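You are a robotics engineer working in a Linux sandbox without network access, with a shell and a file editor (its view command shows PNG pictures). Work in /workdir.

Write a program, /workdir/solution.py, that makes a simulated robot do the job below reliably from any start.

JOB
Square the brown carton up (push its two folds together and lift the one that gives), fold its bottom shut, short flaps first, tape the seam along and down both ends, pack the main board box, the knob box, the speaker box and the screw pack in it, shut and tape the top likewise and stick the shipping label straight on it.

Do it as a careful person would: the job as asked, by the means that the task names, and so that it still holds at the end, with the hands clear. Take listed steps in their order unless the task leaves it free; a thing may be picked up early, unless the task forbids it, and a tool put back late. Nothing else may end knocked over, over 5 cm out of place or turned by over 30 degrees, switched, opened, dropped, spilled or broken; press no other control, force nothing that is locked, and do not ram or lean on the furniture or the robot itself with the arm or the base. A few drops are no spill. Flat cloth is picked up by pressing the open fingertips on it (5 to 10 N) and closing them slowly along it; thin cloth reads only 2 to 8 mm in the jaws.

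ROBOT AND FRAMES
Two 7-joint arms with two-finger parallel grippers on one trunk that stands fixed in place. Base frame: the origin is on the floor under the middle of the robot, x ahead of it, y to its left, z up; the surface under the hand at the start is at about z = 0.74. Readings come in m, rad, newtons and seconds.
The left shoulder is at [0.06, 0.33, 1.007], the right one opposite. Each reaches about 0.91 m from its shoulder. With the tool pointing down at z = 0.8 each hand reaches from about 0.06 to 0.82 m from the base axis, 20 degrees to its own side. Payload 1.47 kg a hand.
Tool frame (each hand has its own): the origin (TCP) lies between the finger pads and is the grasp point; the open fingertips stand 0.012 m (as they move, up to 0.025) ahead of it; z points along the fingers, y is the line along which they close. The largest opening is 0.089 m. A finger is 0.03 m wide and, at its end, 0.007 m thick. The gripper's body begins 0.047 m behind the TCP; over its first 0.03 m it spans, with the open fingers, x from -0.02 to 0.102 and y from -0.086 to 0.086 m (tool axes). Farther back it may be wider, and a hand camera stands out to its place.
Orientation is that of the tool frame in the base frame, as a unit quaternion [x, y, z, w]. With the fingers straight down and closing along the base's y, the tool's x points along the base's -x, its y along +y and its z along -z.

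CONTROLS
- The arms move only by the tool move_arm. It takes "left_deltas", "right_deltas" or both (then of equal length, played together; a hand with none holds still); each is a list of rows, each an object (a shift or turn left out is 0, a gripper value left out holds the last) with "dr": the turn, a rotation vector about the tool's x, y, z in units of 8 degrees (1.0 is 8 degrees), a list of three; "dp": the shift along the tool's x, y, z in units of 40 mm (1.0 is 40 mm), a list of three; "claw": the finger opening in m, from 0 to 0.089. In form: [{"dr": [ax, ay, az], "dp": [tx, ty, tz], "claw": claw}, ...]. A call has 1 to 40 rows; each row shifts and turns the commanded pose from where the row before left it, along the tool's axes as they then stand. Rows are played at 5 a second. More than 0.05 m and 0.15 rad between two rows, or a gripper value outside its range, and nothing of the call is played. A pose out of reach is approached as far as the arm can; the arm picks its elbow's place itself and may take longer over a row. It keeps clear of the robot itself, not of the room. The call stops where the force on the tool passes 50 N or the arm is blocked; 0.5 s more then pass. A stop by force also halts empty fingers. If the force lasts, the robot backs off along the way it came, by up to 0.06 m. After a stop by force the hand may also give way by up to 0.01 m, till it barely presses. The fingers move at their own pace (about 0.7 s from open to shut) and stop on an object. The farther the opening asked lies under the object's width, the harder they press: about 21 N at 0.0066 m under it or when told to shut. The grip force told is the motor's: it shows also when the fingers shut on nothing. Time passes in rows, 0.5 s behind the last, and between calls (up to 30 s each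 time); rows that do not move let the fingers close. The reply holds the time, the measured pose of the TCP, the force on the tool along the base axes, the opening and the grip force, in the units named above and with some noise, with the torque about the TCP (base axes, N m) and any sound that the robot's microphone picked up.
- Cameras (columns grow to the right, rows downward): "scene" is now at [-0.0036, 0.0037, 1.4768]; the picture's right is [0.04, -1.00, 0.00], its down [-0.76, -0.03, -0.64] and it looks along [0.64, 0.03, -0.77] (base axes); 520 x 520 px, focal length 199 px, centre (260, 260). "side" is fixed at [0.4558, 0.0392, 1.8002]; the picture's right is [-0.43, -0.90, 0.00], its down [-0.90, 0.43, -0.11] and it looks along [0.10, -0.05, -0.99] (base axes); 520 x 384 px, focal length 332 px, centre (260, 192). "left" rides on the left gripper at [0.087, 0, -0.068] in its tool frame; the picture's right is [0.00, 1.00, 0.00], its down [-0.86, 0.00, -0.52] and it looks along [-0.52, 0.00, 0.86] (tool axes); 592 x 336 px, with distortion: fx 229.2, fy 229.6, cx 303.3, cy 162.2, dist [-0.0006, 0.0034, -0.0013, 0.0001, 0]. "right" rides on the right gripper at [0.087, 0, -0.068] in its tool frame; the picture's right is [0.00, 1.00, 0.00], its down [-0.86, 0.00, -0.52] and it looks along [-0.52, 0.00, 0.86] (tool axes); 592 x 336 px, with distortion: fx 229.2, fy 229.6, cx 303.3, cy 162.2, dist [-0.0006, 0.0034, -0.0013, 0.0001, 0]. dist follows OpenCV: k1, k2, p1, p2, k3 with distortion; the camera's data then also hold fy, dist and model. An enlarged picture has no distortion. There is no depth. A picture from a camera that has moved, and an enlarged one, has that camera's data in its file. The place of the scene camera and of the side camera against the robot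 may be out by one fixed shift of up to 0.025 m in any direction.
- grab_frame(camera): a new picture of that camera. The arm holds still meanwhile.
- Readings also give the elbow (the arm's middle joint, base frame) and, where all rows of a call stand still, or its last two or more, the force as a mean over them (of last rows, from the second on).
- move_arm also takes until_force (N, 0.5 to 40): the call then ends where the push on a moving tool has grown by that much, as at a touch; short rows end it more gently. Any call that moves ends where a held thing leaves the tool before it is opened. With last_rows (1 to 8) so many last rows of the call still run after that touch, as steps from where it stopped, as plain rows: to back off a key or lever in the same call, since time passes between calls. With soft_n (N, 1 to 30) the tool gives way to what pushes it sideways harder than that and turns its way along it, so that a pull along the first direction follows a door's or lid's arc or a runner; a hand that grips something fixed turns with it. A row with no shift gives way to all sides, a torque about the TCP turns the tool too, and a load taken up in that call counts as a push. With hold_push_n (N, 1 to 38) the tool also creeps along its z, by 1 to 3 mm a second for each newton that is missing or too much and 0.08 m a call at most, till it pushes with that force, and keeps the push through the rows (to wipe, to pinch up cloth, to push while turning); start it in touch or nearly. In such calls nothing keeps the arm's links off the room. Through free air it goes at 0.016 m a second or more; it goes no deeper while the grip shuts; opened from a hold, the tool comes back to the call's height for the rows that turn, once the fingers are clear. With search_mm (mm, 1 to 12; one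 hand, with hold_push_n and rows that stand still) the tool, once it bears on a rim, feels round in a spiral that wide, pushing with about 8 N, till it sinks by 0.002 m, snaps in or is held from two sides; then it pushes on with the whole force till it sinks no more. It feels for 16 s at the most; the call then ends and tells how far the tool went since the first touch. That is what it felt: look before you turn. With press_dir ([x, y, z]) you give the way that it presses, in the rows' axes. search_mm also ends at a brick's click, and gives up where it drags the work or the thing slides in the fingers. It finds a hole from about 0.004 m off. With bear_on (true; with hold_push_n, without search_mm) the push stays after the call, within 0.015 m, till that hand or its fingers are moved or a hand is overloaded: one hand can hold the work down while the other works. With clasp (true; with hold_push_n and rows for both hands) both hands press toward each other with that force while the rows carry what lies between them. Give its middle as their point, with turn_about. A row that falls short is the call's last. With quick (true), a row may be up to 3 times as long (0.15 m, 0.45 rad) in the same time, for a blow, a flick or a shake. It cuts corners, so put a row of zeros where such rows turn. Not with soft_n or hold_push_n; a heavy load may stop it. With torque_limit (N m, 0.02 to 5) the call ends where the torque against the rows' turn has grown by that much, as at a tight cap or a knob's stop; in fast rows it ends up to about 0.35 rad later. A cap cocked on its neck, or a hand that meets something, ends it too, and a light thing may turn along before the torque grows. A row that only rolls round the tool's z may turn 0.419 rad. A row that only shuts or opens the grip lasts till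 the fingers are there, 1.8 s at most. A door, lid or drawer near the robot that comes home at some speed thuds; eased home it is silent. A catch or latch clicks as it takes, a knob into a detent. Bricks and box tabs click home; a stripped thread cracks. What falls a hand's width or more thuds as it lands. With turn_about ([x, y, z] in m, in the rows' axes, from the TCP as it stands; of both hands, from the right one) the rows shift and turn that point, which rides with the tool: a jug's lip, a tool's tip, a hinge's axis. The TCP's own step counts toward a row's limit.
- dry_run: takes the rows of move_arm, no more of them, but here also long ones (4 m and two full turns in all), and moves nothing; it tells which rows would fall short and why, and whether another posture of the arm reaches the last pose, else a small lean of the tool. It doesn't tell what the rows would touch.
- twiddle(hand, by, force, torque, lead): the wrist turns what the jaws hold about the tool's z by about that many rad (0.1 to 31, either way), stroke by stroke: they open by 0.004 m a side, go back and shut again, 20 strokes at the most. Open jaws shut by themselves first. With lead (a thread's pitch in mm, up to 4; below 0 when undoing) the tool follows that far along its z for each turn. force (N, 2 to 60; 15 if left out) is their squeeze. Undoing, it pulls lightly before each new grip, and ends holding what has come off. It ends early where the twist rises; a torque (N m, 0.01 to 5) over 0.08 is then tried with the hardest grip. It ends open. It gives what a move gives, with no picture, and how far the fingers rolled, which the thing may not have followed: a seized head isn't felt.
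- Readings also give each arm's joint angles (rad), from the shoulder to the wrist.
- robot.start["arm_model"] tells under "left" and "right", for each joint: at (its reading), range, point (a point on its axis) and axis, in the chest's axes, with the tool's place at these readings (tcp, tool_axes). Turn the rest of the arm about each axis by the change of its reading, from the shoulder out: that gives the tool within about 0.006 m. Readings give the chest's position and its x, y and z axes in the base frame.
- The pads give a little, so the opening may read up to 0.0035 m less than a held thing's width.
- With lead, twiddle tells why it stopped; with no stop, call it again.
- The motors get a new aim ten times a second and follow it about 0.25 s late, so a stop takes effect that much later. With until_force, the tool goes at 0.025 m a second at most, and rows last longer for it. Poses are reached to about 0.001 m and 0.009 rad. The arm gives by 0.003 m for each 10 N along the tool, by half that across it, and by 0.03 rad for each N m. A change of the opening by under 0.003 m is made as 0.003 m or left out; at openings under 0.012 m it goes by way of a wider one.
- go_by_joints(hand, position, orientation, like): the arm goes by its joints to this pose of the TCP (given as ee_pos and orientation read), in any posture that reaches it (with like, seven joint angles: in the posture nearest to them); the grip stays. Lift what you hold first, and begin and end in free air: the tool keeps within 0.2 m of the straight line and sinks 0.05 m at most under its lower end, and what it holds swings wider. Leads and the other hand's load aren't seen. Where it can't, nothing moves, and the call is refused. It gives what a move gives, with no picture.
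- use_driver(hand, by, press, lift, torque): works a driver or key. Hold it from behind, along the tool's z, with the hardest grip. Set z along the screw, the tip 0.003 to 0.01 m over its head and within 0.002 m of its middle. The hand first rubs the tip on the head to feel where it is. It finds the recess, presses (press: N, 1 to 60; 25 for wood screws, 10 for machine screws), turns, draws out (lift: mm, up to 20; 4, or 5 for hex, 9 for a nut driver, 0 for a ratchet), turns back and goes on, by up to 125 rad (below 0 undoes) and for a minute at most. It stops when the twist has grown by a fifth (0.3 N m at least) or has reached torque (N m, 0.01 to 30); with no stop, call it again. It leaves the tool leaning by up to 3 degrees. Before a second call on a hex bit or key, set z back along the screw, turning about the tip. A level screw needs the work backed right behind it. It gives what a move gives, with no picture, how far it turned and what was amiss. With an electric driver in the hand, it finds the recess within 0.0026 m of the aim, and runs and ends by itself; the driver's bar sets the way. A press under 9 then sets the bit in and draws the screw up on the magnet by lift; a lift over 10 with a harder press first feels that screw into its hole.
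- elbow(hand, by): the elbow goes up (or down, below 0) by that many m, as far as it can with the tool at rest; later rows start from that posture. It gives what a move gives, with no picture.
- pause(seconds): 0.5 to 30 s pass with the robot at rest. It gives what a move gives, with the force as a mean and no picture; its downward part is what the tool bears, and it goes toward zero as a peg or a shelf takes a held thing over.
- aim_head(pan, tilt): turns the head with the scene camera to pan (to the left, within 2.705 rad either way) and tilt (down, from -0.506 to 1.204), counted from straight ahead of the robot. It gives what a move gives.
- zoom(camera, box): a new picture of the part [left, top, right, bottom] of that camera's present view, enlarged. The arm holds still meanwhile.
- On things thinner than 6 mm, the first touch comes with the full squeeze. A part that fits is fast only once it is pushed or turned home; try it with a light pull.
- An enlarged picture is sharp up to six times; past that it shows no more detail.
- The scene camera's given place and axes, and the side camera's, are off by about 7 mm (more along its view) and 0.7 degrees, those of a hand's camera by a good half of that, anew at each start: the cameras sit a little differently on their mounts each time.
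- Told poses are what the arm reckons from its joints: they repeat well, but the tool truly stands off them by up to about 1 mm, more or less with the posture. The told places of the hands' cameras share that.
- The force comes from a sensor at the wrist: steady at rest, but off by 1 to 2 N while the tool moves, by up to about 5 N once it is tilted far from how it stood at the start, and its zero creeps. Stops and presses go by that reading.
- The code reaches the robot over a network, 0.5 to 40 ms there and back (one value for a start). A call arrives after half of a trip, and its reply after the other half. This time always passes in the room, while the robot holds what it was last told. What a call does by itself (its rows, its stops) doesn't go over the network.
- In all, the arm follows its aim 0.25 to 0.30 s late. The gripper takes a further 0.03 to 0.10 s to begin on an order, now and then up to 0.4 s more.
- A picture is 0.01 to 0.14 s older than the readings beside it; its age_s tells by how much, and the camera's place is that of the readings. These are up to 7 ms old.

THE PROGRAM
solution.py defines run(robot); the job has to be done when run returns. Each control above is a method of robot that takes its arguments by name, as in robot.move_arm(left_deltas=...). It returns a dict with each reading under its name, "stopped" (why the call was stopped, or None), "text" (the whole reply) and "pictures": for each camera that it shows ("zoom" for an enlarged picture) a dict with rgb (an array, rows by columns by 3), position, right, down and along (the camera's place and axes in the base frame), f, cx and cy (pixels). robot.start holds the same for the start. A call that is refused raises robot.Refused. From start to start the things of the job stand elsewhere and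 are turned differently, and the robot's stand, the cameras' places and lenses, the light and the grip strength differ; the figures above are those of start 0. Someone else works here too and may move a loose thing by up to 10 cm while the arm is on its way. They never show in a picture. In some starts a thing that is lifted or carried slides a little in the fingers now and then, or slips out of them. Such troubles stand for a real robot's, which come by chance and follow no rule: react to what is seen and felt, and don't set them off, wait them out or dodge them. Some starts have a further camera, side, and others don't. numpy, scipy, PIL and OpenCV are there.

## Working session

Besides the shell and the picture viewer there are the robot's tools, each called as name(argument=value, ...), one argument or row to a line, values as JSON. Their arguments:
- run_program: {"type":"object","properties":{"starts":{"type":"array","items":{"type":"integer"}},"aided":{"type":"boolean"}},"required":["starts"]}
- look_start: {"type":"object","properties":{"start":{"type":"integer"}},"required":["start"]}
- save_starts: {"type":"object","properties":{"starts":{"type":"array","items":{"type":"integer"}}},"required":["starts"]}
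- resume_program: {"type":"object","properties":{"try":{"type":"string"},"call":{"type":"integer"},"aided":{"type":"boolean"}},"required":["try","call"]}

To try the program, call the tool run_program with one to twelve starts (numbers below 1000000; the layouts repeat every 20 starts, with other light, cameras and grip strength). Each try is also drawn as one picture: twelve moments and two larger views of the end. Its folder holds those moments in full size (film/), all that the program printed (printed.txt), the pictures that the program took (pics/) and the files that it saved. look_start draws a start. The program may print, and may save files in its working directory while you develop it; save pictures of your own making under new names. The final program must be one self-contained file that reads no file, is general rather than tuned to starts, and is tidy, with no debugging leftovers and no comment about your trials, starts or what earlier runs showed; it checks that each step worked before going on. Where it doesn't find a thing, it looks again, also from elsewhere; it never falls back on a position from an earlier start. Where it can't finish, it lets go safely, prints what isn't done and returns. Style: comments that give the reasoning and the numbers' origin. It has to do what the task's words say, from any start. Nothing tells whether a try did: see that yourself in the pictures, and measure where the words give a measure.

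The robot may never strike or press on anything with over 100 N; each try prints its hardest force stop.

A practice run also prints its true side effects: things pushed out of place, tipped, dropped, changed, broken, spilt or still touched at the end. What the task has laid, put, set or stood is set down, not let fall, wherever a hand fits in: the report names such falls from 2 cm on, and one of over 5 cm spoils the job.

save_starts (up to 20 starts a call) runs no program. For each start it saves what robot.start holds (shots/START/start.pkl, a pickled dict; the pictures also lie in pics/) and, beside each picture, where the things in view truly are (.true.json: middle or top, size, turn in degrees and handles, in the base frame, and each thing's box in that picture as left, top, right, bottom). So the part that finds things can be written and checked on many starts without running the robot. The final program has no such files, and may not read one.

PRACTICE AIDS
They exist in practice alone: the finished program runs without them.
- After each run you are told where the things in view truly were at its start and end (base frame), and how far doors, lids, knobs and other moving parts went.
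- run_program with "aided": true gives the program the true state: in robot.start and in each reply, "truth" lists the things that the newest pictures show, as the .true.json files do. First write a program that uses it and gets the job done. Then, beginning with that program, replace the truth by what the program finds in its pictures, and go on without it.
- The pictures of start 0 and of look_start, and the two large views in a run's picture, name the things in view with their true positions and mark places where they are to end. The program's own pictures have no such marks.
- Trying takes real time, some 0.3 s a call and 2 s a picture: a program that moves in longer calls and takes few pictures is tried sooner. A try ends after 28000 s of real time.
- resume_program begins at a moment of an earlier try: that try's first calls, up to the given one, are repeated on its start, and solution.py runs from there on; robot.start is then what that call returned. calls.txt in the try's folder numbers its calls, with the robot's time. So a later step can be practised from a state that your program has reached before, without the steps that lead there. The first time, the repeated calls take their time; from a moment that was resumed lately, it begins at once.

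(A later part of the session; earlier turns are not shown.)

```bash
cd /workdir; ls src; wc -l src/p?.py
```

```text
c1.py
c2.py
cal_eval.py
cal_eval2.py
cal_load.py
cal_try.py
cal_try2.py
cal_try3.py
dbg.py
devlog.py
drops.py
dv.sh
dx.sh
ed.py
gv.py
hub.py
hub2.py
jl.py
k5.py
k6.py
lay.py
layouts.pkl
mf.py
mk.sh
mm.py
mock.py
near.py
p1.py
p1_v4.py
p1_v7.py
p2.py
p2_v2.py
p2_v5.py
p2_v6.py
p2_v7.py
p3.py
p3_v4.py
p3_v6.py
p3_v7.py
p4.py
p4_v6.py
p4_v7.py
p4_v8.py
p5.py
p5_v1.py
p5_v2.py
p5_v3.py
p5_v4.py
p5_v5.py
p5_v6.py
p5_v7.py
p5_v8.py
p6.py
p6_v7.py
rp.sh
sh.py
sm.sh
t1.py
t2.py
v1.py
v10.py
v2.py
v3.py
v4.py
v5.py
v6.py
v7.py
v8.py
v9.py
vload.py
x1.py
x2.py
x3.py
   165 src/p1.py
   330 src/p2.py
   304 src/p3.py
   169 src/p4.py
  1020 src/p5.py
    19 src/p6.py
  2007 total
```

```bash
cd /workdir/src; cat p1.py p2.py
```

```text
"""Squares a flat carton up, shuts and tapes its bottom, packs it, shuts and tapes its top and labels it.

The things are found by fitting their outlines to the pictures, after the cameras have been calibrated on the flat
carton. The arms' postures are planned on their kinematic model. What is finer than the cameras see is done by feel.

Lengths are in m, angles in degrees (joints in rad), forces in N. Places are in the base frame. The robot's numbers are
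from its description. Sizes and colours are the things' own, and the hands' poses at a thing follow from those sizes.
"""
import math
import re
from collections import Counter
from contextlib import suppress
from itertools import islice, product
from typing import NamedTuple

import cv2
import numpy as np
from scipy.optimize import least_squares
from scipy.spatial.transform import Rotation

X, Y, Z = np.eye(3)
TABLE = 0.74
HANDS = ('left', 'right')
SIDE = {'left': 1, 'right': -1}


class Stuck(Exception):
    """A step did not work."""


def expect(condition, trouble):
    if not condition:
        raise Stuck(trouble)


# ---------------------------------------------------------------- geometry

def vec(*values):
    return np.array(values, float)


def unit(v):
    return v / np.linalg.norm(v)


def cs(angle):
    return math.cos(math.radians(angle)), math.sin(math.radians(angle))


def rot(axis, angle):
    return Rotation.from_rotvec(unit(axis) * math.radians(angle)).as_matrix()


def heading(yaw):
    return vec(*cs(yaw), 0)


def wrapped(angle, period=360):
    return (angle + period / 2) % period - period / 2


def frame(z, x):
    """Tool axes with the fingers along z and the camera's side as near to x as can be."""
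    z = unit(z)
    x = unit(x - z * (z @ x))
    return np.column_stack([x, np.cross(z, x), z])


def leaning(side, angle, x):
    """Tool axes that point down, with the wrist leant over toward side."""
    c, s = cs(angle)
    return frame(-Z * c - side * s, x)


def block(xs, ys, zs):
    return np.array([(x, y, z) for x in xs for y in ys for z in zs], float)


class Pose(NamedTuple):
    p: np.ndarray
    R: np.ndarray

    def shifted(self, by):
        return Pose(self.p + by, self.R)

    def raised(self, dz):
        return self.shifted(Z * dz)

    def carries(self, points):
        return self.p + np.asarray(points) @ self.R.T

    def backed(self, by):
        return self.shifted(-by * self.R[:, 2])

    def then(self, local):
        return Pose(self.carries(local.p), self.R @ local.R)

    def inverse(self):
        return Pose(-self.p @ self.R, self.R.T)


def placing(local, point, R):
    """The pose with axes R that brings the tool's point local to point."""
    return Pose(point - R @ vec(*local), R)


def rows_between(a, b, step, turn):
    angle = np.linalg.norm(Rotation.from_matrix(a.R.T @ b.R).as_rotvec())
    return max(1, math.ceil(np.linalg.norm(b.p - a.p) / step), math.ceil(angle / turn))


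def line(a, b, n):
    turn = Rotation.from_matrix(a.R.T @ b.R).as_rotvec()
    return [Pose(a.p + (b.p - a.p) * t, a.R @ Rotation.from_rotvec(turn * t).as_matrix())
            for t in np.arange(1, n + 1) / n]


def subdivided(poses):
    return poses[:1] + [p for a, b in zip(poses, poses[1:]) for p in line(a, b, rows_between(a, b, 0.04, 0.15))]


class Spot(NamedTuple):
    """Where a thing stands on the table and how it is turned."""
    x: float
    y: float
    yaw: float

    @property
    def pose(self):
        return Pose(vec(self.x, self.y, TABLE), rot(Z, self.yaw))

    def gap(self, other):
        return math.dist(self[:2], other[:2])

    def toward(self, other, share):
        return Spot(*(a + (b - a) * share for a, b in zip(self, other)))

    def matches(self, other, distance, angle, period=360):
        return self.gap(other) < distance and abs(wrapped(self.yaw - other.yaw, period)) < angle


class Solid(NamedTuple):
    """A box on the table that the arms keep clear of. It may slope toward its x."""
    spot: Spot
    size: tuple
    slope: float = 0

    def distance(self, points):
        p, R = self.spot.pose
        x, y, z = np.moveaxis((points - p) @ R, -1, 0)
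        over = np.stack([abs(x - self.slope * z) - self.size[0] / 2, abs(y) - self.size[1] / 2, z - self.size[2]], -1)
        return np.linalg.norm(np.maximum(over, 0), axis=-1) + np.minimum(over.max(-1), 0)


def clearance(points, solids):
    """How far each point is from the nearest of the solids and the table."""
    return np.min([points[..., 2] - TABLE] + [s.distance(points) for s in solids], 0)


def gap(outline, poses, solids):
    """How near an outline comes to the solids on its way through the poses."""
    points = np.vstack([pose.carries(outline) for pose in subdivided(list(poses))])
    return min([s.distance(points).min() for s in solids], default=1)


# ---------------------------------------------------------------- arms

def fingertip(opening):
    """How far the fingertips stand ahead of the TCP; they swing forward as they close."""
    return float(np.interp(opening, (0, 0.03, 0.06, 0.089), (0.0243, 0.025, 0.021, 0.012)))


TIP = fingertip(0)


def hand_outline(opening):
    """Points on the outside of a hand, in its tool frame: fingers, knuckles, body, plug and camera."""
    tip, finger, knuckle = fingertip(opening), opening / 2 + 0.007, 0.05 + 0.4 * opening
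    return np.vstack([*[block((-0.015, -0.005, 0.005, 0.015), (-finger - more, finger + more), (tip - back,))
                        for back, more in ((0, 0), (0.015, 0.004), (0.03, 0.007))],
                      block((-0.018, 0.018), (-knuckle, knuckle), (tip - 0.045, tip - 0.07)),
                      block((-0.036, 0, 0.036), (-0.05, 0, 0.05), (-0.045, -0.1, -0.15)),
                      block((-0.058,), (-0.02, 0.02), (-0.075, -0.115)),
                      block((0.07, 0.098), (-0.013, 0.013), (-0.0615,)),
                      block((0.111,), (-0.013, 0.013), (-0.083,))])


# The room that the points along an arm should have, from the upper arm to the wrist: the links' radius and a margin.
BERTH = vec(*[0.1] * 8, 0.085, 0.05)


class Arm:
    """The kinematics of one arm. Every method works on a batch of postures."""

    def __init__(self, model, chest):
        self.at = np.array(model['at'])
        self.low, self.high = np.array(model['range']).T
        self.points = chest.carries(model['point'])
        self.axes = np.array([chest.R @ unit(vec(*a)) for a in model['axis']])
        self.tcp = chest.carries(model['tcp'])
        self.tool = chest.R @ Rotation.from_matrix(np.array(model['tool_axes']).T).as_matrix()
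        self.crossers = [np.cross(np.eye(3), a) for a in self.axes]
        self.side = np.sign(self.points[0, 1])

    def forward(self, q):
        R, t = np.tile(np.eye(3), (len(q), 1, 1)), np.zeros((len(q), 3))
        points, axes = np.empty((len(q), 7, 3)), np.empty((len(q), 7, 3))
        for i, turn in enumerate((q - self.at).T[..., None, None]):
            points[:, i], axes[:, i] = R @ self.points[i] + t, R @ self.axes[i]
            K = self.crossers[i]
            R = R @ (np.eye(3) + np.sin(turn) * K + (1 - np.cos(turn)) * (K @ K))
            t = points[:, i] - R @ self.points[i]
        return R @ self.tcp + t, R @ self.tool, points, axes

    def step(self, q, pose, damping=1e-5):
        """One least-motion step toward pose; a radian counts as 0.3 m."""
        p, R, points, axes = self.forward(q)
        error = np.hstack([pose.p - p, 0.3 * Rotation.from_matrix(pose.R @ R.transpose(0, 2, 1)).as_rotvec()])
        Jt = np.concatenate([np.cross(axes, p[:, None] - points), 0.3 * axes], 2)
        JJt = Jt.transpose(0, 2, 1) @ Jt
        dq = (Jt @ np.linalg.solve(JJt + damping * np.eye(6), error[..., None]))[..., 0]
        q = q + dq * np.minimum(1, 0.4 / (abs(dq).max(1, keepdims=True) + 1e-9))
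        return q, np.linalg.norm(error, axis=1), JJt

    def pull(self, point, radius):
        """The level shift that brings a point within radius of the shoulder."""
        way = (point - self.points[1]) * (1, 1, 0)
        return -unit(way) * max(np.linalg.norm(way) - radius, 0)

    def postures(self, pose, count=200):
        """Postures with the elbow up that reach pose, from seeds spread over the joints' middle ranges."""
        spread = np.random.default_rng(0).uniform(-1, 1, (count, 7))
        q = vec(0, 0, 0, 1.7, 0, 1.0, 0) + spread * vec(1.3, 1.0, 1.3, 0.7, 1.8, 1.5, 2.8)
        for _ in range(30):
            q, error, _ = self.step(q, pose, 1e-4)
            q = np.clip(q, self.low, self.high)
        return q[error < 0.002]

    def links(self, q):
        """Points along the links' axes, from the upper arm to the gripper's body."""
        p, R, points, _ = self.forward(q)
        knots = np.stack([points[:, i] for i in (0, 2, 3, 4, 6)] + [p - 0.1 * R[:, :, 2]], 1)
        shares = ((0, .35), (0, .7), (1, 0), (2, 0), (2, .2), (2, .4), (2, .6), (2, .8), (3, 0), (3, .5), (4, 0), (4, 1))
        return np.stack([knots[:, i] * (1 - t) + knots[:, i + 1] * t for i, t in shares], 1)

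    def strain(self, q, path, solids, other):
        """Tracks path as the controller does and scores the worst moment: under 1 is easy, over 4 will fail."""
        worst = np.zeros(len(q))
        for pose in path:
            for _ in range(3):
                q, error, JJt = self.step(q, pose)
            links = self.links(q)
            agility = np.sqrt(np.maximum(np.linalg.eigvalsh(JJt)[:, 0], 0))
            shortfalls = (
                (10, 0.35 - np.minimum(q - self.low, self.high - q).min(1)),                  # joint limits
                (40, 0.06 - agility),                                                         # singular postures
                (300, error - 0.002),                                                         # reach
                (30, 0.2 - np.linalg.norm(links[..., :2], axis=2).min(1)),                    # the trunk
                (30, 0.98 - links[:, 2:5, 2].min(1)),                                         # a hanging elbow
                (60, (BERTH - clearance(links[:, :-2], solids)).max(1)),                      # the room
                (30, 0.2 - np.linalg.norm(links[:, :, None] - other, axis=3).min((1, 2))),    # the other arm
                (1.5, 1.3 - links[:, 3, 2]), (2, 0.33 - links[:, 3, 1] * self.side))          # elbow high and outside
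            worst = np.maximum(worst, sum(weight * np.maximum(lack, 0) for weight, lack in shortfalls))
        return worst


# Here the hands hide nothing on the table from the head, and every joint is near its middle.
PARK = {'left': Pose(vec(0.36, 0.48, 1.1), frame(-Z, X)), 'right': Pose(vec(0.36, -0.48, 1.1), frame(-Z, X))}


class Hold(NamedTuple):
    """What a hand holds. The grasp is the tool's pose in the thing's frame."""
    name: str
    grasp: Pose
    width: float
    corners: np.ndarray
    park: Pose = None    # where the hand waits with it, if not in the usual place


class Bot:
    """Moves the hands by poses in the base frame."""

    def __init__(self, robot):
        self.robot, self.last = robot, robot.start
        chest = Pose(vec(*self.last['chest position']), np.array(self.last['chest axes'], float).T)
        self.arms = {h: Arm(self.last['arm_model'][h], chest) for h in HANDS}
        self.solids = {}    # for each thing, the boxes that it fills
        self.held = {}      # by hand
        self.lost = {}      # for a thing that has slipped out, its pose at that moment
        self.heard = ''
        # Rows are relative to the commanded pose, which a pressing hand is not at, so it is kept here.
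        self.aim = {h: self.pose(h) for h in HANDS}

    def pose(self, hand):
        return Pose(vec(*self.last[hand + '_ee_pos']), Rotation.from_quat(self.last[hand + '_orientation']).as_matrix())

    def force(self, hand):
        return vec(*self.last.get(hand + '_mean force', self.last[hand + '_contact_force']))

    def opening(self, hand):
        return self.last[hand + '_gripper_width']

    def joints(self, hand):
        return np.array([self.last[hand + '_joint angles']], float)

    def sync(self, *hands):
        for hand in hands:
            self.aim[hand] = self.pose(hand)

    def call(self, control, **arguments):
        reply = getattr(self.robot, control)(**arguments)
        self.heard += ' '.join(re.findall(r'heard:.*', reply['text']))
        if 'left_ee_pos' in reply:
            self.last = reply
        for hand, hold in list(self.held.items()):    # the pads give 3.5 mm, so jaws that are far narrower are empty
            if self.opening(hand) < max(hold.width - 0.006, hold.width / 3):
                self.lost[self.held.pop(hand).name] = self.pose(hand).then(hold.grasp.inverse())
                raise Stuck('the %s slipped out of the fingers' % hold.name)
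        return reply

    def play(self, paths, claw=None, **options):
        """Plays up to 40 poses a hand in one call, as rows in units of 40 mm and 8 degrees.
        Returns why it ended early, or None."""
        deltas = {}
        for hand, path in paths.items():
            opening = claw.get(hand) if isinstance(claw, dict) else claw
            deltas[hand + '_deltas'] = [
                {'dp': (a.R.T @ (b.p - a.p) / 0.04).tolist(),
                 'dr': (Rotation.from_matrix(a.R.T @ b.R).as_rotvec() / math.radians(8)).tolist(),
                 **({} if opening is None else {'claw': float(opening)})}
                for a, b in zip([self.aim[hand]] + path, path)]
            self.aim[hand] = path[-1]
        reply = self.call('move_arm', **deltas, **options)
        why = reply['stopped'] or next((t for t in reply['text'].split('\n') if 'out of reach' in t), None)
        if why or 'hold_push_n' in options:
            self.sync(*paths)
        return why

    def rows(self, goals, step, turn):
        """Fills in the way from the present aims through the goals, in step for both hands."""
        paths = {h: [self.aim[h]] for h in goals}
        for poses in zip(*goals.values()):
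            n = max(rows_between(paths[h][-1], pose, step, turn) for h, pose in zip(goals, poses))
            for hand, pose in zip(goals, poses):
                paths[hand] += line(paths[hand][-1], pose, n)
        return {h: path[1:] for h, path in paths.items()}

    def move(self, step=0.045, turn=0.14, rest=0, claw=None, **goals):
        """Moves left, right or both through a pose or a list of poses; rest adds still rows.
        A row takes 0.2 s, so step sets the speed. The defaults are just under what a row may do."""
        paths = self.rows({h: [g] if isinstance(g, Pose) else g for h, g in goals.items()}, step, turn)
        paths = {h: path + path[-1:] * rest for h, path in paths.items()}
        stops = 0
        while any(paths.values()):
            why = self.play({h: path[:40] for h, path in paths.items()}, claw)
            if not why:
                paths = {h: path[40:] for h, path in paths.items()}
                continue
            # Fingers that come off a thing they only pressed on end the call as a lost load does; the move goes on.
            stops += 1
            if 'left the tool' not in why or stops > 3:
                raise Stuck('a move ended early: ' + why)
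            row = re.search(r'row (\d+)', self.last['text'])
            paths = self.rows({h: path[int(row.group(1)) - 1 if row else 0:] for h, path in paths.items()}, 0.045, 0.14)

    def grip(self, hand, opening):
        self.play({hand: [self.aim[hand]] * 3}, opening)
        return self.opening(hand)

    def touch(self, hand, goal, force):
        """Moves slowly toward goal; tells whether something stopped the hand."""
        path = self.rows({hand: [goal]}, 0.004, 0.05)[hand]
        return any(self.play({hand: path[i:i + 40]}, until_force=force) for i in range(0, len(path), 40))

    def press(self, hand, force, slide=0 * X):
        """Presses straight down, slides along if told to, and keeps pressing while the other hand works."""
        start = self.aim[hand]
        self.play({hand: [start] * 8 + line(start, start.shifted(slide), int(np.linalg.norm(slide) / 0.005))},
                  hold_push_n=force, bear_on=True, press_dir=(start.R.T @ -Z).tolist())

    def leave(self, **shifts):
        """Backs off from what the hands touch; once they are free, they are where they are aimed."""
        self.move(**{h: self.aim[h].shifted(by) for h, by in shifts.items()}, step=0.03)
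        self.sync(*shifts)

    def give_way(self, hand, by):
        """Backs off as far as the arm reaches."""
        with suppress(Stuck):
            self.leave(**{hand: by})
        self.sync(hand)

    def obstacles(self, *but):
        return [solid for name, solids in self.solids.items() if name not in but for solid in solids]

    def outline(self, hand):
        hold, own = self.held.get(hand), hand_outline(self.opening(hand))
        return np.vstack([own, hold.grasp.inverse().carries(hold.corners)]) if hold else own

    def other_arm(self, hand):
        other = HANDS[hand == 'left']
        return self.arms[other].links(self.joints(other))[0]

    def strain(self, hand, postures, path):
        return self.arms[hand].strain(postures, path, self.obstacles(), self.other_arm(hand))

    def is_clear(self, hand, poses):
        """Whether the hand passes everything by 2 cm, or at least by as much as at the way's ends."""
        other = HANDS[hand == 'left']
        points = np.array([pose.carries(self.outline(hand)) for pose in poses])
        theirs = self.pose(other).carries(self.outline(other))
        gaps = np.min([clearance(points, self.obstacles()).min(1),
                       np.linalg.norm(points[:, :, None] - theirs, axis=3).min((1, 2)) - 0.02,
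                       np.linalg.norm(points[:, :, None] - self.other_arm(hand), axis=3).min((1, 2)) - 0.06], 0)
        return gaps.min() > min(0.02, gaps[0] - 0.003, gaps[-1] - 0.003)

    def plan(self, hand, path):
        """The postures at the start of path, best first, with their strains."""
        starts = self.arms[hand].postures(path[0])
        if not len(starts):
            return starts, np.array([np.inf])
        strains = self.strain(hand, starts, subdivided(path))
        order = np.argsort(strains + 0.08 * abs(starts - self.joints(hand)).max(1))
        return starts[order], strains[order]

    def can_swing(self, hand, q):
        """Whether the even turn of all joints to posture q is clear. If it takes the tool 0.2 m off the straight line
        or 0.05 m under it, go_by_joints takes a way of its own, which is safe only on the spot where the hand parks."""
        arm, now = self.arms[hand], self.joints(hand)
        swing = now + (q - now) * np.linspace(0, 1, 25)[:, None]
        (p, R, _, _), links = arm.forward(swing), arm.links(swing)
        stray = np.linalg.norm(p[:, None] - np.linspace(p[0], p[-1], 25), axis=2).min(1).max()
        even = stray < 0.19 and p[:, 2].min() > p[[0, -1], 2].min() - 0.045
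        return ((even or abs(p[[0, -1]] - PARK[hand].p).max() < 0.02) and self.is_clear(hand, list(map(Pose, p, R)))
                and (clearance(links[:, :-2], self.obstacles()) > 0.75 * BERTH).all()
                and np.linalg.norm(links[:, :, None] - self.other_arm(hand), axis=3).min() > 0.14)

    def routes(self, hand, path, most, slack=0.3):
        """Ways to the start of path that leave the arm fit for the rest: None for straight, or a posture to swing to."""
        starts, strains = self.plan(hand, path)
        if strains[0] > most:
            return
        straight = subdivided([self.pose(hand), path[0]])
        strain = self.strain(hand, self.joints(hand), straight[1:] + subdivided(path))[0]
        if strain < np.clip(strains[0] + slack, 2.2 * (hand in self.held), 4) and self.is_clear(hand, straight):
            yield None
        distinct = {tuple(q // 0.15): q for q in starts[strains < strains[0] + slack + 0.3]}
        yield from islice((q for q in distinct.values() if self.can_swing(hand, q)), 8)

    def leads(self, hand, goal):
        """The poses by way of which a hand may come to goal: none, one above it, or its parking place."""
        leads = ([], [goal.raised(0.1)], [Pose(PARK[hand].p, goal.R), goal.raised(0.05)])
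        return (lead for lead in leads if self.is_clear(hand, subdivided(lead + [goal])))

    def is_easy(self, hand, path, most=2):
        """Whether the hand can get to the start of path from where it is, and follow it."""
        return self.plan(hand, path)[1].min() < most and any(
            True for lead in self.leads(hand, path[0]) for _ in self.routes(hand, lead + path, most))

    def transit(self, hand, path, most=3, slack=0.3):
        for q in self.routes(hand, path, most, slack):
            if q is None:
                self.move(**{hand: path[0]}, rest=1)
                self.sync(hand)    # a small error in the turn that the rows start from adds up over a long way
                return True
            with suppress(self.robot.Refused):
                reply = self.call('go_by_joints', hand=hand, position=path[0].p.tolist(), like=q.tolist(),
                                  orientation=Rotation.from_matrix(path[0].R).as_quat().tolist())
                self.sync(hand)
                if reply['stopped'] and 'left the tool' not in reply['stopped']:
                    raise Stuck('the %s arm was stopped: %s' % (hand, reply['stopped']))
                return True
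        return False

    def reach(self, hand, *path):
        """Brings a free hand to the first pose, in a posture from which it can follow the others.
        Where there is no direct way, it leaves and arrives higher up, or goes by its parking place."""
        self.sync(hand)
        now, goal, home, least = self.pose(hand), path[0], PARK[hand], self.plan(hand, list(path))[1][0]
        expect(least < np.inf, 'the %s hand does not reach that far' % hand)
        for via in (now, now.raised(0.1), Pose(home.p, now.R), home):
            for lead in self.leads(hand, goal) if via is now or self.transit(hand, [via]) else ():
                if self.transit(hand, [*lead, *path], max(least + 0.5, 2)):
                    if lead:
                        self.move(**{hand: lead[1:] + [goal]}, rest=1)
                        self.sync(hand)
                    return
        expect(self.transit(hand, list(path), 4, slack=1.5), 'the %s hand finds no clear way' % hand)

    def park(self, *hands):
        for hand in hands:
            goal = hand in self.held and self.held[hand].park or PARK[hand]
            if rows_between(self.pose(hand), goal, 0.01, 0.05) > 1:
                self.reach(hand, goal)
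```

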